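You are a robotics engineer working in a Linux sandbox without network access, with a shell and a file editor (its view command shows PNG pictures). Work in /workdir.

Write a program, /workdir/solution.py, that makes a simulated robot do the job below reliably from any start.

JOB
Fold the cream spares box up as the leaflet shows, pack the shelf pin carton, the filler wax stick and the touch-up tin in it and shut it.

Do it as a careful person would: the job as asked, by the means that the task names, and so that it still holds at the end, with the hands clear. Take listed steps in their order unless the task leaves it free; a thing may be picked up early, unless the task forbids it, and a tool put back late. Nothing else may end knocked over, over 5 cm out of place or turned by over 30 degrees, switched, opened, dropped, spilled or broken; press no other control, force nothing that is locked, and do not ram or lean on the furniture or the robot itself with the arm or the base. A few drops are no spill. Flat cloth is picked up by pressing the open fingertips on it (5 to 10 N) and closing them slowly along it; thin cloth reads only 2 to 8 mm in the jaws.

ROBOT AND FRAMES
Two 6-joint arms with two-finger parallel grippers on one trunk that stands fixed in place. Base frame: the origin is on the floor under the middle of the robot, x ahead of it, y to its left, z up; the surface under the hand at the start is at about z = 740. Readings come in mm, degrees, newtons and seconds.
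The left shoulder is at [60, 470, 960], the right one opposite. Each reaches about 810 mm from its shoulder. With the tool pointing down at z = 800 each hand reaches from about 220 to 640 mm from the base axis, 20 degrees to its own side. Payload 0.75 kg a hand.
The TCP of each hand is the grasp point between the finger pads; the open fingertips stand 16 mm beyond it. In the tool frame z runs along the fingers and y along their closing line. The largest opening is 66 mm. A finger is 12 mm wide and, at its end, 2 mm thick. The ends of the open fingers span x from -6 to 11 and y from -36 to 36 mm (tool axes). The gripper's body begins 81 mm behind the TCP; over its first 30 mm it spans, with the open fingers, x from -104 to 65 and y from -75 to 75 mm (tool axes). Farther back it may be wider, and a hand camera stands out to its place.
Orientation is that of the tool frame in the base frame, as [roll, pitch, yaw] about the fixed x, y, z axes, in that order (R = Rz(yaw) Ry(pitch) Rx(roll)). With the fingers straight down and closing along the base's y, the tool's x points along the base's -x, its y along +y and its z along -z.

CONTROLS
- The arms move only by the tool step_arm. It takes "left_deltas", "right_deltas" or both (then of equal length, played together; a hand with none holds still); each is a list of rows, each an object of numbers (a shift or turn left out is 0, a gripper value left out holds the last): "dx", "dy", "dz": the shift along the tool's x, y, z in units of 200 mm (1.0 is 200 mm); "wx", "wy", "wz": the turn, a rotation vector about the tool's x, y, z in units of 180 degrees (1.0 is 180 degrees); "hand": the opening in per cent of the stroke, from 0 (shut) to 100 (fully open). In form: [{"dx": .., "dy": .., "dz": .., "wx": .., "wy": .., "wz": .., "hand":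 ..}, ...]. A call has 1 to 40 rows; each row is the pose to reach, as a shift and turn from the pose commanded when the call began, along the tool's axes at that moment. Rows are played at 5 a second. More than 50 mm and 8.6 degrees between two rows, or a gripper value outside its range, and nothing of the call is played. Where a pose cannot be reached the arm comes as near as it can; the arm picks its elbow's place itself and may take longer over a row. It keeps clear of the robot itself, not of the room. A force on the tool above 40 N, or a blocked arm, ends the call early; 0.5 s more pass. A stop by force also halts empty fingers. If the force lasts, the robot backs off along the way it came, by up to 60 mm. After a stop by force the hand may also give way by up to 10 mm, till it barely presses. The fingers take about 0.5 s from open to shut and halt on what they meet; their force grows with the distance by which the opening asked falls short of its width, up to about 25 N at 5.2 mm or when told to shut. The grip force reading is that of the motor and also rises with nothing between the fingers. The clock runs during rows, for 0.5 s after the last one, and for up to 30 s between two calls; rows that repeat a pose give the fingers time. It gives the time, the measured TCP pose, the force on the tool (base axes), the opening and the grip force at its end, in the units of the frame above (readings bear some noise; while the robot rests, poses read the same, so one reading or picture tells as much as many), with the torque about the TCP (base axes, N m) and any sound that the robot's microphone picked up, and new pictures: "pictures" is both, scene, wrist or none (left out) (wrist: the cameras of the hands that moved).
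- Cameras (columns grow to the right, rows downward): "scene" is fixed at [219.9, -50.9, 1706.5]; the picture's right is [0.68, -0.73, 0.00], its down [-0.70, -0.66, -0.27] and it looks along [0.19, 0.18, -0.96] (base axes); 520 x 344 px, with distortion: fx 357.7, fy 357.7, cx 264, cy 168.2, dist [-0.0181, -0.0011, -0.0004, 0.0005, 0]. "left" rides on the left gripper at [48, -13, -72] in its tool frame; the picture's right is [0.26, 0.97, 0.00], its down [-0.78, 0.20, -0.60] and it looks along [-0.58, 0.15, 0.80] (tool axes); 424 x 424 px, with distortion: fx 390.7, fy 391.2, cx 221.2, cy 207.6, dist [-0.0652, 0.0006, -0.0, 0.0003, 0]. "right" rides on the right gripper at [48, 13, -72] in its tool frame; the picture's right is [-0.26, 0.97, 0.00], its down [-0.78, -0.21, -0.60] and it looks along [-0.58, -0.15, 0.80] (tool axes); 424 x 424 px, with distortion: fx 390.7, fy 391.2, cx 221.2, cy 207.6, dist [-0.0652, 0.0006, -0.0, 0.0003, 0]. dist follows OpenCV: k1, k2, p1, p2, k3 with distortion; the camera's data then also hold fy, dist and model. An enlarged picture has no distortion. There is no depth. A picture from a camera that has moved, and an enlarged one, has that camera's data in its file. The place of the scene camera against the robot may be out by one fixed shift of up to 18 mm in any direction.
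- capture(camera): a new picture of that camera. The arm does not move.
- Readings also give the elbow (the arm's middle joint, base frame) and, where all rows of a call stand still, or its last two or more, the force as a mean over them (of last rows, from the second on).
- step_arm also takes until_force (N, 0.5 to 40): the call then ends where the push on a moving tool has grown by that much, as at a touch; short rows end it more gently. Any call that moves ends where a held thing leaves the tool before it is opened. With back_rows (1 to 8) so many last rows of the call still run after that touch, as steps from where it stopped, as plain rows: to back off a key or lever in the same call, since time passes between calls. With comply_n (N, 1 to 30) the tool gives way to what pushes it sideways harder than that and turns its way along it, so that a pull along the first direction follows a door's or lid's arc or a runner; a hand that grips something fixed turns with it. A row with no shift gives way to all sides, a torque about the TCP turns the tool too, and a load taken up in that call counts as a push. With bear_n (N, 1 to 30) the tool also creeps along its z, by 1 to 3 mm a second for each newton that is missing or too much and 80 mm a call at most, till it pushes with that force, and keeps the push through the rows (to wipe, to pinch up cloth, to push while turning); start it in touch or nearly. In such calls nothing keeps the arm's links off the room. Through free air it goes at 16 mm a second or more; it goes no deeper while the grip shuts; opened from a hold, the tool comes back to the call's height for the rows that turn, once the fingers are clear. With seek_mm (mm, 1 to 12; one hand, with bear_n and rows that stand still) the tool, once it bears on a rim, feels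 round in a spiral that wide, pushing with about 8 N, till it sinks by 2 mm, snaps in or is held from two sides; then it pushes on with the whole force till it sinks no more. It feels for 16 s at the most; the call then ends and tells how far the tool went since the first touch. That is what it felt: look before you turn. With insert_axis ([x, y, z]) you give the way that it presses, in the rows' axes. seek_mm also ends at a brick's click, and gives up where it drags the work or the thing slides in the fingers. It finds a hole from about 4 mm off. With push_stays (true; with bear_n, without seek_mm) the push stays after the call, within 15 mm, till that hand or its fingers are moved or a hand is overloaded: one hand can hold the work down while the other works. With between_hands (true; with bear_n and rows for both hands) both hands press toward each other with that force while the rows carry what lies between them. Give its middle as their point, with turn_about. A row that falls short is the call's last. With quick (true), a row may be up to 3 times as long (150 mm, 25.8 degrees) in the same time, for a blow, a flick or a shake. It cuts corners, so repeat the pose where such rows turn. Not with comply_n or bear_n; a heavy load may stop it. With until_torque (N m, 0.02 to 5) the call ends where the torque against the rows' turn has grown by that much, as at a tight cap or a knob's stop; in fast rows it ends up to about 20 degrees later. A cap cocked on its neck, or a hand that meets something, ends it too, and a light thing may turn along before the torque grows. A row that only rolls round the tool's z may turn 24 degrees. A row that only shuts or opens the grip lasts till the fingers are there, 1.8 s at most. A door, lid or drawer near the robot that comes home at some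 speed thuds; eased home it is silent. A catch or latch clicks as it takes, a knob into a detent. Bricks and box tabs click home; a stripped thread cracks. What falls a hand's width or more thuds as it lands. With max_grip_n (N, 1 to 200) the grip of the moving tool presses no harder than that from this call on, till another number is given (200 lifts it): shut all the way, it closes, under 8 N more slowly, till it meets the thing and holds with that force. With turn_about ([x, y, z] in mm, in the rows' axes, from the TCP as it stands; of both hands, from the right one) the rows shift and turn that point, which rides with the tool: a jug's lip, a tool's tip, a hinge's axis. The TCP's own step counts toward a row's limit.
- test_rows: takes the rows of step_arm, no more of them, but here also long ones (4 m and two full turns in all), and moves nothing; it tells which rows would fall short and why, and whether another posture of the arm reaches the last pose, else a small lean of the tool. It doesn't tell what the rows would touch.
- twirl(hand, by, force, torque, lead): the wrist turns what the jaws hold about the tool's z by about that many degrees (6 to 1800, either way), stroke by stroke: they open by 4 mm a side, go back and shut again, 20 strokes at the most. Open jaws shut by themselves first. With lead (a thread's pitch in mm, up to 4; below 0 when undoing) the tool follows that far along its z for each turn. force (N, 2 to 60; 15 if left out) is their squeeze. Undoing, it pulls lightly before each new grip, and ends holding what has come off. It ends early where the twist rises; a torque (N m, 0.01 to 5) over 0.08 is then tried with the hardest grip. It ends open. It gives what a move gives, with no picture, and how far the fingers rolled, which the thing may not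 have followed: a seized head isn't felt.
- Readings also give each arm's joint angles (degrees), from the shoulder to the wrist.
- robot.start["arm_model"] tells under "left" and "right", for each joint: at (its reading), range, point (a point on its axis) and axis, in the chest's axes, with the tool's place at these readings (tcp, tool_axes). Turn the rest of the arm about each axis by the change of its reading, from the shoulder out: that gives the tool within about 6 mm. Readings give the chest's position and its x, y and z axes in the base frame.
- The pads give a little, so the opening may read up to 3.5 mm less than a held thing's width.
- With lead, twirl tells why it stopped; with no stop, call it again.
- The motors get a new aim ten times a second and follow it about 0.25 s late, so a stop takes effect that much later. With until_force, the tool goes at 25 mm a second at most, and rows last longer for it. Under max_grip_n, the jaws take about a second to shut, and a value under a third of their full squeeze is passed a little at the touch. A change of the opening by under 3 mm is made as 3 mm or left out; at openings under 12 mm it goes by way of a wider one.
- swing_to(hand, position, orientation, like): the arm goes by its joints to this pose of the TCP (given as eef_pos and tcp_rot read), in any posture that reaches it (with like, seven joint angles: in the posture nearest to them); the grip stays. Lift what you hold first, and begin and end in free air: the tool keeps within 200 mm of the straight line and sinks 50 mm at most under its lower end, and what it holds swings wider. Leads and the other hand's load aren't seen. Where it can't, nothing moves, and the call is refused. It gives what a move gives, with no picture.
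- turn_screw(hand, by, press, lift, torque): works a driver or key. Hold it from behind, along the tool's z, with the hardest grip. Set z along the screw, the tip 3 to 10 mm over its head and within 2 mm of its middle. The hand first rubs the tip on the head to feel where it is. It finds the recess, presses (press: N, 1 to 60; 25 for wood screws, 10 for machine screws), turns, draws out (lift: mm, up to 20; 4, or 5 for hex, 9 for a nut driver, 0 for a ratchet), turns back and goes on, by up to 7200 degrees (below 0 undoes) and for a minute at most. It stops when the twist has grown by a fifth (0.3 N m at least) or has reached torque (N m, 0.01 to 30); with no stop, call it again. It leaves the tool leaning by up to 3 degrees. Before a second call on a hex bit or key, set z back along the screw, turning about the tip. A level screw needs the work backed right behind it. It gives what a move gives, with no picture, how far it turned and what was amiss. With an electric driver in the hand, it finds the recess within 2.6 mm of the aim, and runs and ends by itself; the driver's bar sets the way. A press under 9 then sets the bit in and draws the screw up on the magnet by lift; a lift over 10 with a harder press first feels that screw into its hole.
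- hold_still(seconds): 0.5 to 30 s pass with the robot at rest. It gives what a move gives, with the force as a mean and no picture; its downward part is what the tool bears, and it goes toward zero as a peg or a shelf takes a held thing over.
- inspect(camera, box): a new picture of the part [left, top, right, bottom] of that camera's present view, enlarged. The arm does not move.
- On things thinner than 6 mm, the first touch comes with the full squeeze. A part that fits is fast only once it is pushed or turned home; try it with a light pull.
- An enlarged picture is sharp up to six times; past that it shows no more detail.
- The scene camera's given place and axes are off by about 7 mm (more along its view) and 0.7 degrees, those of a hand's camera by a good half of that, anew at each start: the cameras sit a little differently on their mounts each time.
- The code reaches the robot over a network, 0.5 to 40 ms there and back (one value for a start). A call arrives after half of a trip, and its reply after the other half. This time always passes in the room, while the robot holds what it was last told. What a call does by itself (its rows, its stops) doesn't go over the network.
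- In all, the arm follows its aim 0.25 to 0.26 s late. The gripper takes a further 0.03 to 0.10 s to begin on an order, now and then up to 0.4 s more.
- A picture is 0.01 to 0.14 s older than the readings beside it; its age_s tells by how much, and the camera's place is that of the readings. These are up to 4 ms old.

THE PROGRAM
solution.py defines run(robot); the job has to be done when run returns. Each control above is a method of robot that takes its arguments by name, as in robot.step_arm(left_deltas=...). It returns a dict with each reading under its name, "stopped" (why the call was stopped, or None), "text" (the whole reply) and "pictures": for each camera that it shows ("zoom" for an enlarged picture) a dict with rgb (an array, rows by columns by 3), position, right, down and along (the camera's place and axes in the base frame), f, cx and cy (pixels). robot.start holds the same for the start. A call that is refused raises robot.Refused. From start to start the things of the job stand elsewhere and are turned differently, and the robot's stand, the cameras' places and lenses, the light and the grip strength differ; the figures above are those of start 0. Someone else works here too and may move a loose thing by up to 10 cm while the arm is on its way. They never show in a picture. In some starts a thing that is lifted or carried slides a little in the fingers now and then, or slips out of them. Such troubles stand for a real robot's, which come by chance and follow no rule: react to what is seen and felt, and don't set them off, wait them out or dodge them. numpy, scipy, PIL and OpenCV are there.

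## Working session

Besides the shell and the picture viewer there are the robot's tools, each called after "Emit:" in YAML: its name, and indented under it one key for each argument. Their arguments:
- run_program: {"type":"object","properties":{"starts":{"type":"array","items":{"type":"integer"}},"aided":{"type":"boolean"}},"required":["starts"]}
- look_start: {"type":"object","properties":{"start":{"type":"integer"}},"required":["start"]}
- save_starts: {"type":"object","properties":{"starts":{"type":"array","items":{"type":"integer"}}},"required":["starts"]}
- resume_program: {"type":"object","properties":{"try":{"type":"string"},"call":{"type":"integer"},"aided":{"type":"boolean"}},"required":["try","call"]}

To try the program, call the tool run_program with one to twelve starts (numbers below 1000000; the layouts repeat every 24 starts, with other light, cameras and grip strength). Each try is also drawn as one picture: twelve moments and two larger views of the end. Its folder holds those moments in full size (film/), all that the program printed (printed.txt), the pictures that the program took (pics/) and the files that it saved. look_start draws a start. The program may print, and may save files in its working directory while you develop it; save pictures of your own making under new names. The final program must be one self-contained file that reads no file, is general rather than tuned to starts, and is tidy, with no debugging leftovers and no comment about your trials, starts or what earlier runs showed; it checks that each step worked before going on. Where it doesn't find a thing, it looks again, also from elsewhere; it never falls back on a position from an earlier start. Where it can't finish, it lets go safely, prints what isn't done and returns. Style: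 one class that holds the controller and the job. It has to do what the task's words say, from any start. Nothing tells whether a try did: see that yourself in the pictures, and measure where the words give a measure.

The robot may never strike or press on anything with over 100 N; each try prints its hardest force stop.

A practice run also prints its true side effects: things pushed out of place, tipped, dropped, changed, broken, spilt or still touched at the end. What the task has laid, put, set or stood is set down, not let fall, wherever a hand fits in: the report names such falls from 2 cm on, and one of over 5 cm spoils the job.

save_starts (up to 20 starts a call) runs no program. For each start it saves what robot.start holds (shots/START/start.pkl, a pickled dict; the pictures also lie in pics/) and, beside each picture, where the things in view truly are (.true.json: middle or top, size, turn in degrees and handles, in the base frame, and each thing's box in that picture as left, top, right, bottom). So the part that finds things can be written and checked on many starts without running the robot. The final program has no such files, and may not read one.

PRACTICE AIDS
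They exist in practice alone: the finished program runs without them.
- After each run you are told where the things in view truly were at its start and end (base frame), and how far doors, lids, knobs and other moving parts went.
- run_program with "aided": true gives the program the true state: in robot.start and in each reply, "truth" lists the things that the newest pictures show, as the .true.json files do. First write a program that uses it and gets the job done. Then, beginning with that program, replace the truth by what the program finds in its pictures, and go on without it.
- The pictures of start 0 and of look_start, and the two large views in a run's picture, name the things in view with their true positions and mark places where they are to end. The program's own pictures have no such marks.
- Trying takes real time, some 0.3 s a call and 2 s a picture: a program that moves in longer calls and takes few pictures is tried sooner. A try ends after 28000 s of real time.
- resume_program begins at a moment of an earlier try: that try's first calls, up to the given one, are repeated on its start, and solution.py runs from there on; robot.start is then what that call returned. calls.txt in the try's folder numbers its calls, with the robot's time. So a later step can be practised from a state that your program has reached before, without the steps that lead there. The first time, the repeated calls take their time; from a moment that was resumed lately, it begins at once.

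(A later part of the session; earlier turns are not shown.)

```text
truly, at the start (base frame, mm): cream spares box middle [351.0, -137.0, 741.0], turned -94.0 degrees; shelf pin carton middle [322.0, 257.0, 749.0], turned 22.0 degrees; cream spares box inside top [355.0, -137.0, 743.0], turned -94.0 degrees; filler wax stick middle [484.0, 173.0, 748.0], turned 98.0 degrees; touch-up tin middle [396.0, -415.0, 750.0], turned 165.0 degrees; cream spares box right back ear middle [425.0, -257.0, 741.0], turned to 0.0 degrees (shut 90.0, open 0.0); cream spares box right lid wing middle [510.0, -254.0, 741.0], turned to 0.0 degrees (shut 90.0, open 0.0); cream spares box right inner wall middle [336.0, -328.0, 741.0], turned to 0.0 degrees (shut 90.0, open 0.0); cream spares box right wall top middle [339.0, -295.0, 741.0], turned to 0.0 degrees (shut 90.0, open 0.0); cream spares box left inner wall middle [365.0, 53.0, 741.0], turned to 0.0 degrees (shut 90.0, open 0.0); cream spares box left front ear middle [277.0, -18.0, 741.0], turned to -0.0 degrees (shut 90.0, open 0.0); cream spares box left wall top middle [363.0, 20.0, 741.0], turned to 0.0 degrees (shut 90.0, open 0.0); cream spares box right outer wall middle [342.0, -261.0, 741.0], turned to -0.0 degrees (shut 90.0, open 0.0); cream spares box left outer wall middle [360.0, -13.0, 741.0], turned to -0.0 degrees (shut 90.0, open 0.0); cream spares box lid middle [518.0, -150.0, 741.0], turned to -0.0 degrees (shut 90.0, open 0.0); cream spares box back wall middle [435.0, -144.0, 741.0], turned to -0.0 degrees (shut 90.0, open 0.0)
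truly, at the end (base frame, mm): cream spares box middle [342.0, 0.0, 741.0], turned -93.0 degrees; cream spares box left wall top middle [347.0, 90.0, 803.0], turned to 87.5 degrees (shut 90.0, open 0.0); cream spares box right wall top middle [336.0, -90.0, 803.0], turned to 87.3 degrees (shut 90.0, open 0.0); cream spares box left outer wall middle [347.0, 93.0, 772.0], turned to 89.6 degrees (shut 90.0, open 0.0); cream spares box right outer wall middle [336.0, -94.0, 772.0], turned to 89.6 degrees (shut 90.0, open 0.0); cream spares box left inner wall middle [347.0, 86.0, 773.0], turned to 91.8 degrees (shut 90.0, open 0.0); cream spares box left front ear middle [316.0, 92.0, 771.0], turned to 89.5 degrees (shut 90.0, open 0.0); cream spares box left lid wing middle [348.0, 81.0, 778.0], turned to 92.4 degrees (shut 90.0, open 0.0); cream spares box right inner wall middle [337.0, -86.0, 773.0], turned to 92.0 degrees (shut 90.0, open 0.0); cream spares box right lid wing middle [338.0, -81.0, 778.0], turned to 92.3 degrees (shut 90.0, open 0.0); cream spares box lid middle [342.0, 0.0, 800.0], turned to 91.5 degrees (shut 90.0, open 0.0); cream spares box back wall middle [395.0, -3.0, 772.0], turned to 91.0 degrees (shut 90.0, open 0.0); cream spares box front wall middle [287.0, 3.0, 772.0], turned to 89.4 degrees (shut 90.0, open 0.0); cream spares box tuck flap middle [290.0, 3.0, 771.0], turned to 88.1 degrees (shut 90.0, open 0.0); leaflet middle [754.0, -173.0, 873.0], turned -83.0 degrees
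truly, parts that move: cream spares box right back ear turns from 90 (shut) to 0 (open) degrees: 0 at the start, 0 to 172 on the way, 90.1 at the end; cream spares box right lid wing turns from 90 (shut) to 0 (open) degrees: 0 at the start, 0 to 155.5 on the way, 92.3 at the end; cream spares box right inner wall turns from 90 (shut) to 0 (open) degrees: 0 at the start, 0 to 107.9 on the way, 92 at the end; cream spares box right wall top turns from 90 (shut) to 0 (open) degrees: 0 at the start, 0 to 98 on the way, 87.3 at the end; cream spares box left inner wall turns from 90 (shut) to 0 (open) degrees: 0 at the start, 0 to 109.4 on the way, 91.8 at the end; cream spares box left front ear turns from 90 (shut) to 0 (open) degrees: -0 at the start, -26.4 to 172 on the way, 89.5 at the end; cream spares box left wall top turns from 90 (shut) to 0 (open) degrees: 0 at the start, 0 to 97.4 on the way, 87.5 at the end; cream spares box right outer wall turns from 90 (shut) to 0 (open) degrees: -0 at the start, -0.1 to 90.4 on the way, 89.6 at the end
Trouble while trying to lock the right side: the right wall did not close round its ears
Stopped: could not press the lid shut. Not done: press the lid shut.

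start 2421: the program ran to its end; ended at 1449 s after 947 calls; force stops 1, the hardest at 40 N; side effects: none; picture: runs/082_start2421/film.png
truly, at the start (base frame, mm): cream spares box middle [298.0, 11.0, 741.0], turned -67.0 degrees; shelf pin carton middle [244.0, 342.0, 749.0], turned -59.0 degrees; cream spares box inside top [301.0, 13.0, 743.0], turned -67.0 degrees; filler wax stick middle [484.0, 272.0, 748.0], turned 101.0 degrees; touch-up tin middle [423.0, -237.0, 750.0], turned -69.0 degrees; cream spares box right outer wall middle [346.0, -103.0, 741.0], turned to -0.0 degrees (shut 90.0, open 0.0); cream spares box right back ear middle [418.0, -62.0, 741.0], turned to 0.0 degrees (shut 90.0, open 0.0); cream spares box back wall middle [376.0, 44.0, 741.0], turned to -0.0 degrees (shut 90.0, open 0.0); cream spares box right wall top middle [359.0, -135.0, 741.0], turned to 0.0 degrees (shut 90.0, open 0.0); cream spares box right front ear middle [265.0, -126.0, 741.0], turned to -0.0 degrees (shut 90.0, open 0.0); cream spares box right inner wall middle [371.0, -165.0, 741.0], turned to 0.0 degrees (shut 90.0, open 0.0); cream spares box front wall middle [220.0, -21.0, 741.0], turned to 0.0 degrees (shut 90.0, open 0.0); cream spares box right lid wing middle [493.0, -20.0, 741.0], turned to 0.0 degrees (shut 90.0, open 0.0); cream spares box lid middle [452.0, 76.0, 741.0], turned to -0.0 degrees (shut 90.0, open 0.0); cream spares box left back ear middle [331.0, 148.0, 741.0], turned to 0.0 degrees (shut 90.0, open 0.0); cream spares box left outer wall middle [250.0, 125.0, 741.0], turned to -0.0 degrees (shut 90.0, open 0.0)
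truly, at the end (base frame, mm): cream spares box right wall top middle [340.0, -93.0, 803.0], turned to 89.6 degrees (shut 90.0, open 0.0); cream spares box left wall top middle [340.0, 88.0, 803.0], turned to 85.9 degrees (shut 90.0, open 0.0); cream spares box right outer wall middle [340.0, -96.0, 772.0], turned to 89.6 degrees (shut 90.0, open 0.0); cream spares box left outer wall middle [340.0, 91.0, 772.0], turned to 89.6 degrees (shut 90.0, open 0.0); cream spares box right inner wall middle [340.0, -89.0, 773.0], turned to 89.7 degrees (shut 90.0, open 0.0); cream spares box right lid wing middle [341.0, -84.0, 778.0], turned to 92.1 degrees (shut 90.0, open 0.0); cream spares box left inner wall middle [340.0, 84.0, 773.0], turned to 93.4 degrees (shut 90.0, open 0.0); cream spares box left lid wing middle [341.0, 79.0, 778.0], turned to 91.6 degrees (shut 90.0, open 0.0); cream spares box right front ear middle [309.0, -92.0, 771.0], turned to 90.0 degrees (shut 90.0, open 0.0); cream spares box lid middle [340.0, -3.0, 800.0], turned to 91.5 degrees (shut 90.0, open 0.0); cream spares box back wall middle [393.0, -3.0, 772.0], turned to 91.0 degrees (shut 90.0, open 0.0); cream spares box tuck flap middle [289.0, -2.0, 771.0], turned to 88.1 degrees (shut 90.0, open 0.0); cream spares box front wall middle [286.0, -2.0, 772.0], turned to 89.4 degrees (shut 90.0, open 0.0); leaflet middle [696.0, -52.0, 873.0], turned -85.0 degrees
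truly, parts that move: cream spares box right outer wall turns from 90 (shut) to 0 (open) degrees: -0 at the start, -0 to 90.4 on the way, 89.6 at the end; cream spares box right back ear turns from 90 (shut) to 0 (open) degrees: 0 at the start, -0.1 to 172 on the way, 90 at the end; cream spares box back wall turns from 90 (shut) to 0 (open) degrees: -0 at the start, -0 to 91.1 on the way, 91 at the end; cream spares box right wall top turns from 90 (shut) to 0 (open) degrees: 0 at the start, 0 to 98.1 on the way, 89.6 at the end; cream spares box right front ear turns from 90 (shut) to 0 (open) degrees: -0 at the start, -27.9 to 166 on the way, 90 at the end; cream spares box right inner wall turns from 90 (shut) to 0 (open) degrees: 0 at the start, 0 to 106.9 on the way, 89.7 at the end; cream spares box front wall turns from 90 (shut) to 0 (open) degrees: 0 at the start, 0 to 146.9 on the way, 89.4 at the end; cream spares box right lid wing turns from 90 (shut) to 0 (open) degrees: 0 at the start, 0 to 155.1 on the way, 92.1 at the end
Trouble while trying to lock the left side: stopped in row 1 (right hand): the force on the tool passed its limit at 40 N (the readings are from after the stop); the commanded pose is now the measured one
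The box is folded, packed and shut.

start 2422: the program ran to its end; ended at 1568 s after 1047 calls; force stops 0; side effects: none; picture: runs/082_start2422/film.png
truly, at the start (base frame, mm): cream spares box middle [301.0, -66.0, 741.0], turned -113.0 degrees; shelf pin carton middle [512.0, 86.0, 749.0], turned 69.0 degrees; cream spares box inside top [305.0, -68.0, 743.0], turned -113.0 degrees; filler wax stick middle [438.0, 330.0, 748.0], turned -161.0 degrees; touch-up tin middle [255.0, -349.0, 750.0], turned -15.0 degrees; cream spares box right back ear middle [334.0, -203.0, 741.0], turned to 0.0 degrees (shut 90.0, open 0.0); cream spares box right lid wing middle [416.0, -228.0, 741.0], turned to 0.0 degrees (shut 90.0, open 0.0); cream spares box right outer wall middle [253.0, -181.0, 741.0], turned to -0.0 degrees (shut 90.0, open 0.0); cream spares box back wall middle [379.0, -99.0, 741.0], turned to -0.0 degrees (shut 90.0, open 0.0); cream spares box right wall top middle [240.0, -212.0, 741.0], turned to 0.0 degrees (shut 90.0, open 0.0); cream spares box lid middle [456.0, -131.0, 741.0], turned to -0.0 degrees (shut 90.0, open 0.0); cream spares box right inner wall middle [227.0, -243.0, 741.0], turned to 0.0 degrees (shut 90.0, open 0.0); cream spares box tuck flap middle [529.0, -162.0, 741.0], turned to -0.0 degrees (shut 90.0, open 0.0); cream spares box right front ear middle [181.0, -139.0, 741.0], turned to -0.0 degrees (shut 90.0, open 0.0); cream spares box left front ear middle [269.0, 71.0, 741.0], turned to -0.0 degrees (shut 90.0, open 0.0); cream spares box left lid wing middle [496.0, -35.0, 741.0], turned to 0.0 degrees (shut 90.0, open 0.0)
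truly, at the end (base frame, mm): cream spares box middle [339.0, 3.0, 742.0], turned -93.0 degrees; cream spares box left wall top middle [343.0, 94.0, 803.0], turned to 86.0 degrees (shut 90.0, open 0.0); cream spares box right wall top middle [335.0, -87.0, 802.0], turned to 94.9 degrees (shut 90.0, open 0.0); cream spares box left outer wall middle [343.0, 97.0, 772.0], turned to 89.6 degrees (shut 90.0, open 0.0); cream spares box right outer wall middle [334.0, -90.0, 772.0], turned to 89.6 degrees (shut 90.0, open 0.0); cream spares box left inner wall middle [343.0, 90.0, 773.0], turned to 93.3 degrees (shut 90.0, open 0.0); cream spares box left lid wing middle [344.0, 85.0, 778.0], turned to 91.6 degrees (shut 90.0, open 0.0); cream spares box left front ear middle [312.0, 95.0, 771.0], turned to 89.5 degrees (shut 90.0, open 0.0); cream spares box right inner wall middle [335.0, -83.0, 772.0], turned to 85.0 degrees (shut 90.0, open 0.0); cream spares box right lid wing middle [336.0, -78.0, 778.0], turned to 92.4 degrees (shut 90.0, open 0.0); cream spares box lid middle [339.0, 3.0, 800.0], turned to 91.4 degrees (shut 90.0, open 0.0); cream spares box back wall middle [392.0, 1.0, 772.0], turned to 91.0 degrees (shut 90.0, open 0.0); cream spares box tuck flap middle [287.0, 6.0, 771.0], turned to 88.1 degrees (shut 90.0, open 0.0); cream spares box front wall middle [284.0, 6.0, 772.0], turned to 89.4 degrees (shut 90.0, open 0.0)
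truly, parts that move: cream spares box right back ear turns from 90 (shut) to 0 (open) degrees: 0 at the start, -0.1 to 172 on the way, 89.5 at the end; cream spares box right lid wing turns from 90 (shut) to 0 (open) degrees: 0 at the start, 0 to 155.6 on the way, 92.4 at the end; cream spares box right outer wall turns from 90 (shut) to 0 (open) degrees: -0 at the start, -0 to 90.5 on the way, 89.6 at the end; cream spares box back wall turns from 90 (shut) to 0 (open) degrees: -0 at the start, -0 to 91.1 on the way, 91 at the end; cream spares box right wall top turns from 90 (shut) to 0 (open) degrees: 0 at the start, 0 to 98.6 on the way, 94.9 at the end; cream spares box lid turns from 90 (shut) to 0 (open) degrees: -0 at the start, -1.2 to 91.5 on the way, 91.4 at the end; cream spares box right inner wall turns from 90 (shut) to 0 (open) degrees: 0 at the start, 0 to 108.2 on the way, 85 at the end; cream spares box tuck flap turns from 90 (shut) to 0 (open) degrees: -0 at the start, -1.4 to 115.4 on the way, 88.1 at the end
Stopped: could not tuck the lid in. Not done: tuck the lid in; press the lid shut.

start 2423: the program ran to its end; ended at 1356 s after 895 calls; force stops 0; side effects: none; picture: runs/082_start2423/film.png
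truly, at the start (base frame, mm): cream spares box middle [315.0, 25.0, 741.0], turned -122.0 degrees; shelf pin carton middle [257.0, 312.0, 749.0], turned -82.0 degrees; cream spares box inside top [319.0, 23.0, 743.0], turned -122.0 degrees; filler wax stick middle [343.0, 335.0, 748.0], turned 14.0 degrees; touch-up tin middle [301.0, -244.0, 750.0], turned 160.0 degrees; cream spares box right outer wall middle [249.0, -80.0, 741.0], turned to -0.0 degrees (shut 90.0, open 0.0); cream spares box left front ear middle [306.0, 165.0, 741.0], turned to -0.0 degrees (shut 90.0, open 0.0); cream spares box left inner wall middle [418.0, 186.0, 741.0], turned to 0.0 degrees (shut 90.0, open 0.0); cream spares box front wall middle [244.0, 70.0, 741.0], turned to 0.0 degrees (shut 90.0, open 0.0); cream spares box left wall top middle [400.0, 158.0, 741.0], turned to 0.0 degrees (shut 90.0, open 0.0); cream spares box right front ear middle [184.0, -26.0, 741.0], turned to -0.0 degrees (shut 90.0, open 0.0); cream spares box back wall middle [387.0, -21.0, 741.0], turned to -0.0 degrees (shut 90.0, open 0.0); cream spares box right wall top middle [230.0, -108.0, 741.0], turned to 0.0 degrees (shut 90.0, open 0.0); cream spares box right back ear middle [324.0, -116.0, 741.0], turned to 0.0 degrees (shut 90.0, open 0.0); cream spares box left outer wall middle [382.0, 129.0, 741.0], turned to -0.0 degrees (shut 90.0, open 0.0); cream spares box right inner wall middle [213.0, -136.0, 741.0], turned to 0.0 degrees (shut 90.0, open 0.0)
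truly, at the end (base frame, mm): cream spares box middle [342.0, 0.0, 741.0], turned -93.0 degrees; cream spares box left wall top middle [346.0, 90.0, 803.0], turned to 86.6 degrees (shut 90.0, open 0.0); cream spares box right wall top middle [337.0, -90.0, 803.0], turned to 86.7 degrees (shut 90.0, open 0.0); cream spares box left outer wall middle [346.0, 94.0, 772.0], turned to 89.6 degrees (shut 90.0, open 0.0); cream spares box right outer wall middle [337.0, -93.0, 772.0], turned to 89.6 degrees (shut 90.0, open 0.0); cream spares box left inner wall middle [346.0, 86.0, 773.0], turned to 92.7 degrees (shut 90.0, open 0.0); cream spares box left lid wing middle [347.0, 81.0, 778.0], turned to 91.6 degrees (shut 90.0, open 0.0); cream spares box left front ear middle [316.0, 92.0, 771.0], turned to 89.5 degrees (shut 90.0, open 0.0); cream spares box right inner wall middle [338.0, -86.0, 773.0], turned to 92.6 degrees (shut 90.0, open 0.0); cream spares box right lid wing middle [339.0, -81.0, 778.0], turned to 90.9 degrees (shut 90.0, open 0.0); cream spares box right front ear middle [307.0, -88.0, 771.0], turned to 89.8 degrees (shut 90.0, open 0.0); cream spares box lid middle [342.0, 0.0, 800.0], turned to 91.5 degrees (shut 90.0, open 0.0); cream spares box back wall middle [395.0, -2.0, 772.0], turned to 91.0 degrees (shut 90.0, open 0.0); cream spares box tuck flap middle [291.0, 3.0, 771.0], turned to 88.1 degrees (shut 90.0, open 0.0); cream spares box front wall middle [288.0, 3.0, 772.0], turned to 89.4 degrees (shut 90.0, open 0.0)
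truly, parts that move: cream spares box right outer wall turns from 90 (shut) to 0 (open) degrees: -0 at the start, -0 to 90.4 on the way, 89.6 at the end; cream spares box left front ear turns from 90 (shut) to 0 (open) degrees: -0 at the start, -26.7 to 169.5 on the way, 89.5 at the end; cream spares box left inner wall turns from 90 (shut) to 0 (open) degrees: 0 at the start, 0 to 110.1 on the way, 92.7 at the end; cream spares box front wall turns from 90 (shut) to 0 (open) degrees: 0 at the start, 0 to 146 on the way, 89.4 at the end; cream spares box left wall top turns from 90 (shut) to 0 (open) degrees: 0 at the start, 0 to 96.7 on the way, 86.6 at the end; cream spares box right front ear turns from 90 (shut) to 0 (open) degrees: -0 at the start, -26.7 to 167.7 on the way, 89.8 at the end; cream spares box back wall turns from 90 (shut) to 0 (open) degrees: -0 at the start, -0 to 91.1 on the way, 91 at the end; cream spares box right wall top turns from 90 (shut) to 0 (open) degrees: 0 at the start, -0.1 to 97.9 on the way, 86.7 at the end
The box is folded, packed and shut.
```

```bash
cd /workdir; cat dev/packed.py; python3 dev/packed.py 082; cat dev/parts/8_run.py
```

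```text
import glob,sys
from PIL import Image,ImageDraw
ds=sorted(glob.glob(f'/workdir/runs/{sys.argv[1]}_*')); W=Image.new('RGB',(1200,800))
for k,d in enumerate(ds):
    fs=sorted(glob.glob(d+'/pics/*zoom.png'),key=lambda f:int(f.split('/')[-1].split('_')[0]))
    for j,f in enumerate((fs[-15],fs[-1])):
        i=Image.open(f).convert('RGB'); i=i.crop((88,0,432,344)).resize((200,200),Image.LANCZOS); ImageDraw.Draw(i).text((3,3),d.split('start')[-1],fill=(0,255,0)); W.paste(i,((k%3)*400+j*200,k//3*200))
W.save('/workdir/tmp/a.png')
    # ---- the job
    def steps(self):
        """Each step's name, what does it and what tells that it is done."""
        def crease(name, least, action, *arguments):
            return "fold the " + name, partial(action, *arguments), partial(self.is_bent, name, least)

        def slide(x):
            return "slide the box into reach", partial(self.carry_by_ear, x), partial(self.is_square, x, 9)

        straighten = "straighten the box", self.carry_tray, partial(self.is_square, TRAY_X, 14)
        return [("find the blank", self.survey, self.is_surveyed),
                *[("move aside the " + n, partial(self.set_aside, n), partial(self.is_clear, n)) for n in THINGS],
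                ("lay the blank square", self.drag_blank, partial(self.is_square, FLAT_X)),
                *[crease(hand + " back ear", 78, self.crease_back_ear, hand) for hand in SIDE],
                crease("back wall", 40, self.crease_back_wall),
                slide(FRONT_X),
                crease("front wall", 76, self.crease_front_wall),
                *[crease(hand + " front ear", 78, self.crease_front_ear, hand) for hand in SIDE],
                slide(TRAY_X),
                *[(f"lock the {h} side", partial(self.fold_side, h), partial(self.is_locked, h)) for h in SIDE],
                straighten,
                *[("pack the " + n, partial(self.pack, n), partial(self.is_packed, n)) for n in THINGS],
                straighten,
                crease("tuck flap", 48, self.crease_tuck),
                *[crease(hand + " lid wing", 80, self.crease_wing, hand) for hand in SIDE],
                straighten,
                ("tuck the lid in", self.lower_lid, self.is_tucked_in),
                ("press the lid shut", self.press_lid, self.is_shut)]

    def attempt(self, name, action, done):
        for _ in range(6):
            try:
                if done():
                    return
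                action()
                self.rest()
            except self.troubles as trouble:
                print(f"Trouble while trying to {name}: {trouble}")
                self.let_go()
        if not done():
            raise Failed("could not " + name)

    def work(self):
        steps = self.steps()
        try:
            while steps:
                self.attempt(*steps[0])
                steps.pop(0)
        except self.troubles as trouble:
            self.let_go()
            print(f"Stopped: {trouble}. Not done: {'; '.join(step[0] for step in steps)}.")
        else:
            print("The box is folded, packed and shut.")


def run(robot):
    BoxPacker(robot).work()
```

```bash
cd /workdir && cat dev/parts/7_fold.py
```

```text
    # ---- moving the box
    def is_square(self, x, slack=6.0):
        self.locate()
        gap = inv(self.box) @ square(x)
        return norm(gap[:2, 3]) < slack and abs(rotvec(gap[:3, :3])[2]) < slack / 3

    def drag_blank(self):
        """Slides the flat blank under both hands till it lies square before the robot."""
        gap, tips, paths = inv(self.box) @ square(FLAT_X), {}, {}
        gap[2, 3] = 0
        for hand, g in SIDE.items():
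            self.press(hand, vec(g * 112, 84, CARD), gap[:3, :3] @ lean(hand, 10, 60), 12)
            tips[hand] = self.at(hand)
        count = int(max(norm(apply(gap, tip[:3, 3]) - tip[:3, 3]) for tip in tips.values()) / 12) + 2
        for hand, tip in tips.items():
            way = [pose(apply(blend(np.eye(4), gap, s), tip[:3, 3]), tip[:3, :3]) for s in np.linspace(0, 1, count)]
            pull = 5 * unit(way[-1][:3, 3] - way[-2][:3, 3])
            paths[hand] = self.line(hand, *way, way[-1], push=pull - 12 * Z)
        self.play(paths)
        self.play({hand: self.line(hand, self.at(hand), pose(15 * Z) @ self.at(hand), push=0 * Z) for hand in SIDE})
        self.box = self.box @ gap

    def carry_box(self, hand, frame):
        """Slides the box to this frame by what the hand pinches."""
        gap = inv(self.box) @ frame
        gap[2, 3] = 0
        self.move(hand, gap @ self.at(hand), speed=80)
        self.box = self.box @ gap

    def ear_grip(self, wall, lag):
        ear = panel_pose("right back ear", {"back wall": wall, "right back ear": 90})
        return pose(apply(ear, (36, 27, 0)), turn(X, wall - lag) @ axes(-Z, -Y))

    def take_back_ear(self, lag):
        tip = self.ear_grip(self.angles["back wall"], lag)
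        self.hover("right", tip, 100)
        self.move("right", pose(30 * Z) @ tip, grip=36)
        self.move("right", tip, speed=60)
        self.pinch("right", "right back ear")
        self.angles["right back ear"] = 90

    def carry_by_ear(self, x):
        self.take_back_ear(self.angles["back wall"] - 4)
        self.carry_box("right", square(x))
        self.shift("right", grip=30)

    @contextmanager
    def holding_front_wall(self, hand, force=12.0):
        """The inner finger stays close to the wall, and the gripper's body clear of the lid."""
        tip = pose((15 * SIDE[hand], -54, 11), lean(hand, 90, 90, 90))
        way = [pose(step) @ tip for step in ((0, -45, 62), (0, -25, 62), (0, -25, 5))]
        self.hover(hand, way[0], way[0][2, 3])
        self.move(hand, *way[1:], grip=66, speed=100)
        try:
            self.move(hand, pose(-12 * Y) @ tip, tip, grip=[34, 10], speed=40)
            self.pinch(hand, "front wall")
            self.shift(hand, push=-force * Z)
            self.locate()
            yield
        finally:
            self.shift(hand, push=0 * Z)
            self.shift(hand, grip=20)
            self.move(hand, way[2], grip=[66], speed=30)
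            self.move(hand, way[1], way[0], speed=100)

    def carry_tray(self, hand="right", frame=square(TRAY_X)):
        with self.holding_front_wall(hand, 0):
            self.carry_box(hand, frame)

    # ---- creasing
    def slope(self, name):
        return np.degrees(np.arccos(np.clip(panel_pose(name, self.angles)[2, 2], -1, 1)))

    def is_bent(self, name, least):
        self.locate(name)
        return self.angles[name] > least

    def pry(self, hand, name, edge, rotation, top, force):
        """Raises a flat flap by friction on its edge; edge(angle) is the frame of that edge, x outward."""
        points = finger_points(22) @ rotation.T
        points = points[points[:, 2] < points[:, 2].min() + 1]
        ahead = points @ edge(0)[:3, 0]
        contact = points[ahead < ahead.min() + 0.3].mean(0)
        contact[2] = points[:, 2].min() + CARD / 2

        def place(angle, out, up=0.0):
            return pose(apply(edge(angle), (out, 0, 0)) - contact + up * Z, rotation)

        def push(angle, share=1.0):
            return edge(angle)[:3, :3] @ vec(-force, 0, share * crease_force(name, angle, panel_length(name)))

        self.move(hand, place(0, 10, 25), place(0, 8, 7), grip=22)
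        self.move(hand, place(0, 5, 1), place(0, 3), speed=15)
        sink = np.clip(self.tip(hand)[2, 3] - place(0, 3)[2, 3], -0.5, 2.5)
        self.move(hand, place(0, -1.5, -sink), speed=12)
        holder = OTHER[hand]
        hold = self.push[holder] @ self.box[:3, :3]
        self.play({hand: self.line(hand, self.at(hand), push=push(0) - 1.5 * Z),
                   holder: self.line(holder, self.at(holder), push=hold - 0.45 * push(0))})
        angles = np.r_[1.5, 3, 4.5, 6, np.linspace(8, top, int(top / 6) + 1)]
        self.move(hand, *[place(a, -1.5) for a in angles], push=list(map(push, angles)))
        self.wait(6)
        angles = top * np.linspace(1, 0.45, 5)
        self.move(hand, *[place(a, -1.5) for a in angles], push=[push(a, 2 * a / top - 1) for a in angles])
        self.play({hand: self.line(hand, place(angles[-1], 0), place(angles[-1], 10), push=0 * Z, speed=40),
                   holder: self.line(holder, self.at(holder), push=hold)})

    def raise_flap(self, hand, name, edge, rotation, tops, force):
        self.hover(hand, pose(edge(0)[:3, 3], rotation), 80)
        self.locate()
        for top in tops * 3 if self.slope(name) < 15 else []:
            self.pry(hand, name, edge, rotation, top, force)
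            self.locate(name)
            if self.slope(name) > 8:
                return
        if self.slope(name) <= 8:
            raise Failed(f"the {name} would not lift")

    def sweep(self, hand, name, edge, rotation, start, top, overlap=10, effort=1.0):
        """Folds a raised flap on to top with the shut fingertips, holds it there and lets it spring back."""
        lever = (panel_length(name) - overlap + 1) / effort

        def place(angle, out=0.0):
            tip = touch(edge(angle) @ pose(out * X), rotation(angle), overlap)
            tip[2, 3] = max(tip[2, 3], standing(3.5 * Z, rotation(angle))[2, 3])
            return tip

        def force(angle, share=1.0):
            return edge(angle)[:3, :3] @ vec(-3 if angle < 50 else 0, 0, crease_force(name, angle, lever)) * share

        self.move(hand, place(start - 6, 18), grip=0)
        self.move(hand, place(start - 6), place(start), speed=50)
        angles = np.linspace(start, top, int((top - start) / 9) + 2)
        self.move(hand, *map(place, angles), push=[force(a) for a in angles])
        self.wait(8)
        angles = np.linspace(top, 0.45 * top, int(top / 20) + 1)
        self.move(hand, *map(place, angles), push=[force(a, max(2 * a / top - 1.3, 0)) for a in angles])

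    def crease_back_ear(self, hand):
        name, holder = hand + " back ear", OTHER[hand]
        edge = rim(name, 25 * SIDE[hand])
        self.press(holder, vec(30 * SIDE[holder], 80, CARD), lean(holder, 55, 60))
        self.raise_flap(hand, name, edge, lean(hand, 0, 76, -90), [45], 11)
        self.sweep(hand, name, edge, lambda a: lean(hand, 0, 60, -90), self.angles[name], 170)

    def lift_back_wall(self, top, lag):
        """Stands the back wall up by its right ear, and keeps hold of it."""
        self.take_back_ear(lag)
        self.move("right", *[self.ear_grip(a, lag) for a in np.linspace(self.angles["back wall"], top, 12)], push=-9 * Z)
        self.angles["back wall"] = top

    def crease_back_wall(self):
        """The wrist cannot turn the whole way with one grip, so it takes two."""
        self.press("left", vec(-45, 10, CARD), lean("left", 45, 60))
        for top in (72, 87):
            self.locate("back wall")
            self.lift_back_wall(top, top - 41)
            self.wait(8)
            self.move("right", *[self.ear_grip(a, top - 41) for a in top * np.linspace(0.9, 0.55, 5)], push=0 * Z)
            self.shift("right", grip=30)
            self.shift("right", 45 * Z)
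            self.angles["back wall"] = 0.52 * top

    def crease_front_wall(self):
        edge = rim("front wall", -65)
        self.press("right", vec(-48, 0, CARD), lean("right", -20, 52, -28), 22)
        self.raise_flap("left", "front wall", edge, point(90, 73, 90), [11, 50], 12)
        self.unpress("right")
        self.press("right", vec(-20, 22, CARD), lean("right", -16, 67, -48), 22, 30)
        self.locate()
        first, last = pose(rotation=point(90, 72, 90)), pose(rotation=turn(Y, -45) @ point(90, 93, 89))
        self.sweep("left", "front wall", edge, lambda a: blend(first, last, np.interp(a, (40, 120), (0, 1)))[:3, :3],
                   self.angles["front wall"], 146)
        self.angles.update({hand + " front ear": -11 for hand in SIDE})

    def crease_front_ear(self, hand):
        name, holder = hand + " front ear", OTHER[hand]
        edge, start = rim(name, -20 * SIDE[hand], {"front wall": 86}), self.angles[name] - 9

        def rotation(angle):
            return turn(np.cross(edge(angle)[:3, 2], Z), 22) @ lean(hand, 45, 90)

        self.press(holder, vec(125 * SIDE[holder], 0, CARD), lean(holder, 10, 55))
        self.locate()
        self.hover(hand, touch(edge(start - 7), rotation(start)), 90)
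        self.sweep(hand, name, edge, rotation, start, 158)
        edge, upright = rim("front wall", 60 * SIDE[hand]), turn(X, 20) @ lean(hand, 45, 90)
        self.hover(hand, touch(edge(65), upright), 80)
        self.move(hand, touch(edge(65), upright), touch(edge(90), upright), speed=50, push=[0 * Y, 2 * Y])
        self.move(hand, touch(edge(75), upright), push=0 * Y)

    # ---- the sides
    def crease_side(self, hand):
        name, holder = hand + " inner wall", OTHER[hand]

        def edge(outer, rolled):
            return pose(-5 * Y) @ panel_pose(name, side_angles(hand, outer, rolled)) @ pose(panel_length(name) * X)

        self.press(holder, vec(32 * SIDE[holder], -6, CARD), lean(holder, 30, 71, 75))
        if self.slope(name) < 55:
            self.raise_flap(hand, name, lambda a: edge(0, a), lean(hand, 0, 78, -90), [45], 11)
            self.sweep(hand, name, lambda a: edge(np.clip(a - 30, 0, 90), a - np.clip(a - 30, 0, 90)),
                       lambda a: lean(hand, 0, np.interp(a, (40, 100), (55, 42)), -90), self.slope(name), 135, 20, 0.4)
            self.shift(hand, 30 * SIDE[hand] * X)

    def roll_side(self, hand):
        """One fingertip rolls the inner wall over the ears while the other backs the outer wall.

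        It strokes toward the wall's edge, so that the bend does not all go into the inner crease.
        A side that was rolled and has sprung back is first stood up again by a level pass over the ears.
        """
        name, g = hand + " inner wall", SIDE[hand]

        def row(angle, tilt=0.0):
            outer = min(angle - 30, 90)
            wall = panel_pose(name, side_angles(hand, outer, angle - outer))
            rotation = turn(X, 10) @ lean(hand, 0, np.interp(angle, (190, 240), (78, 90)) - tilt, 90)
            contact = apply(wall, (np.interp(angle, (120, 240), (35, 45)), 0, -CARD / 2)) - 9 * Y
            opening = np.interp(angle, (170, 200), (54, 94.7 - g * contact[0]))
            push = vec(np.interp(angle, (120, 165), (0, 1.5)), 0, np.interp(angle, (80, 150), (0, 2.5)))
            return pose(contact, rotation) @ pose(opening / 2 * np.sign(g * rotation[0, 1]) * Y), opening, wall[:3, :3] @ push

        self.locate(hand + " outer wall", name)
        sprung = self.angles[hand + " wall top"] + self.angles[name] > 70
        tips, grips, pushes = zip(*map(row, np.r_[180:241:3] if sprung else np.r_[70:150:8, 150:241:3]))
        way = ([pose(out * g * X) @ row(180, tilt)[0] for out, tilt in ((110, 0), (50, 11), (3, 11))] if sprung
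               else [pose(out * g * X) @ tips[0] for out in (35, 15, 0)])
        self.hover(hand, way[0], way[0][2, 3])
        self.move(hand, way[0], *way, grip=grips[0], speed=40 if sprung else 150)
        self.move(hand, *tips, grip=grips, push=pushes)
        self.angles.update({crease: angle for crease, angle in TRAY.items() if not crease.startswith(OTHER[hand])})

    def pinch_side(self, hand):
        """Pinches the double wall near its foot and rocks the fingers, which draws the tabs down into their slots."""
        def straddle(opening, rock=-4.0):
            return pose((SIDE[hand] * (94.7 - max(opening, 10) / 2), -5, 9), turn(X, 10) @ lean(hand, 0, 90 + rock, 90))

        self.move(hand, straddle(34), grip=[34], push=0 * Z, speed=40)
        for _ in range(4):
            self.move(hand, straddle(24), straddle(14), straddle(0), grip=[24, 14, 0])
            self.wait(0.5)
            if not 6.5 < self.opening(hand) < 11:
                raise Failed(f"the {hand} wall did not close round its ears")
            self.shift(hand, push=-14 * Z)
            self.move(hand, *[straddle(0, rock) for rock in np.linspace(-2.5, 5, 6)])
            self.shift(hand, push=0 * Z)
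            self.shift(hand, grip=24)
            if self.clicks >= 2:
                return

    def seat_side(self, hand):
        """Presses on the wall's top, at other places too unless both tabs have clicked into the base."""
        for v in (-22, -10, -32):
            self.press(hand, vec(SIDE[hand] * 88, v, 64.5), turn(X, 10) @ lean(hand, 15, 90), 22, 85)
            self.unpress(hand)
            if self.clicks >= 2:
                self.pressed.add(hand)
                return

    def is_locked(self, hand):
        self.locate(hand + " outer wall")
        if self.angles[hand + " outer wall"] < 80:
            self.clicks = 0
            self.pressed.discard(hand)
        return hand in self.pressed

    def fold_side(self, hand):
        self.crease_side(hand)
        if hand == "left":
            self.unpress("right")
            self.lift_back_wall(88, 54)
        self.roll_side(hand)
        self.pinch_side(hand)
        self.seat_side(hand)
        if hand == "left":
            self.shift("right", push=0 * Z)
            self.shift("right", grip=16)

    # ---- the lid
    def crease_tuck(self):
        def grip(angle, out=0.0):
            flap = panel_pose("tuck flap", {**TRAY, "tuck flap": angle})
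            return flap @ pose((29, 54 + out, 0), turn(Z, -15) @ axes(-Y, X))

        start = self.angles["tuck flap"]
        with self.holding_front_wall("right"):
            self.hover("left", grip(start, 100), grip(start)[2, 3])
            self.move("left", grip(start, 40), grip(start), grip=60, speed=80)
            self.pinch("left", "tuck flap")
            self.move("left", *map(grip, np.linspace(start, 112, 17)))
            self.wait(8)
            self.move("left", *map(grip, np.linspace(112, 64, 8)))
            self.move("left", grip(64), grip(64), grip(64, 100), grip=25)

    def crease_wing(self, hand):
        """One fingertip folds the wing over while the other backs the lid."""
        name, rotation = hand + " lid wing", lean(hand, 0, 28)

        def row(angle):
            wing = panel_pose(name, {**TRAY, name: angle})
            u, v, _ = apply(wing, (43, 0, -CARD / 2))
            opening = np.clip(56.5 - v + np.interp(angle, (75, 110), (18, 0)), 0, 62)
            return (pose((u, v + opening / 2, 114), rotation), opening,
                    wing[:3, 2] * np.interp(angle, (0, 15, 85, 115), (0, 4, 4, 0)))

        with self.holding_front_wall(OTHER[hand]):
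            tips, grips, pushes = zip(*map(row, np.linspace(0, 153, 18)))
            self.hover(hand, pose((50 * SIDE[hand], 25, 0)) @ tips[0], 114)
            self.move(hand, self.at(hand), self.at(hand), pose(25 * Y) @ tips[0], grip=grips[0])
            self.move(hand, *tips, grip=grips, push=pushes)
            self.wait(8)
            self.move(hand, *tips[:7:-1], grip=grips[:7:-1])
            self.shift(hand, 70 * SIDE[hand] * X)

    def lower_lid(self):
        """The open fingers straddle the lid's front edge and bend the tuck flap in while they lower the lid."""
        tips, grips, pushes, start = [], [], [], np.clip(self.angles["lid"], 0, 44)
        for lid, tuck in [(start, a) for a in range(55, 105, 8)] + [(a, 114) for a in np.linspace(start + 4, 76, 19)]:
            angles = {**TRAY, "lid": lid, "tuck flap": tuck}
            top, flap = panel_pose("lid", angles), panel_pose("tuck flap", angles)
            rotation = point(90, np.interp(lid, (0, 48, 76), (72, 86, 58)), 90)
            across = rotation[:, 1] * np.sign(rotation[1, 1])
            contact = apply(flap, (32, 20, -CARD / 2))
            span = (apply(top, (0, 0, -CARD / 2)) - contact) @ top[:3, 2] / (across @ top[:3, 2])
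            grips.append(span + np.interp(lid - start, (0, 12), (10, 0)))
            tips.append(pose(contact + grips[-1] / 2 * across, rotation))
            pushes.append(np.interp(tuck, (60, 110), (0, 4)) * flap[:3, 2]
                          + np.interp(lid - start, (0, 20), (0, 5)) * top[:3, 2])
        self.press("right", vec(89, 0, 64), lean("right", 0, 12), 20, 85, 50)
        self.locate()
        self.hover("left", tips[0], tips[0][2, 3] + 25)
        self.move("left", *tips, grip=grips, push=pushes)
        heel = contact + grips[-1] * across
        way = [pose(heel - s * 8 * Z, point(90, 58 + 32 * s, 90)) for s in np.linspace(0, 1, 5)[1:]]
        self.move("left", *[t @ pose(-grips[-1] / 2 * across @ rotation) for t in way], push=-6 * Z)
        self.shift("left", 40 * Z, push=0 * Z)
        self.withdraw("left")
        self.angles.update({"lid": 80, "tuck flap": 95})

    def is_tucked_in(self, least=60):
        flaps = "tuck flap", "left lid wing", "right lid wing"
        self.locate("lid", *flaps)
        return self.angles["lid"] > least and self.angles[flaps[0]] > 75 and all(self.angles[name] > 45 for name in flaps)

    def press_lid(self):
        self.press("left", vec(-20, -35, 61), point(90, 80, 90), 12)
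        self.wait(10)
        if self.tip("left")[2, 3] > 66:
            raise Failed("the lid did not go down")
        self.pressed.add("lid")

    def is_shut(self):
        return self.is_tucked_in(84) and "lid" in self.pressed
```

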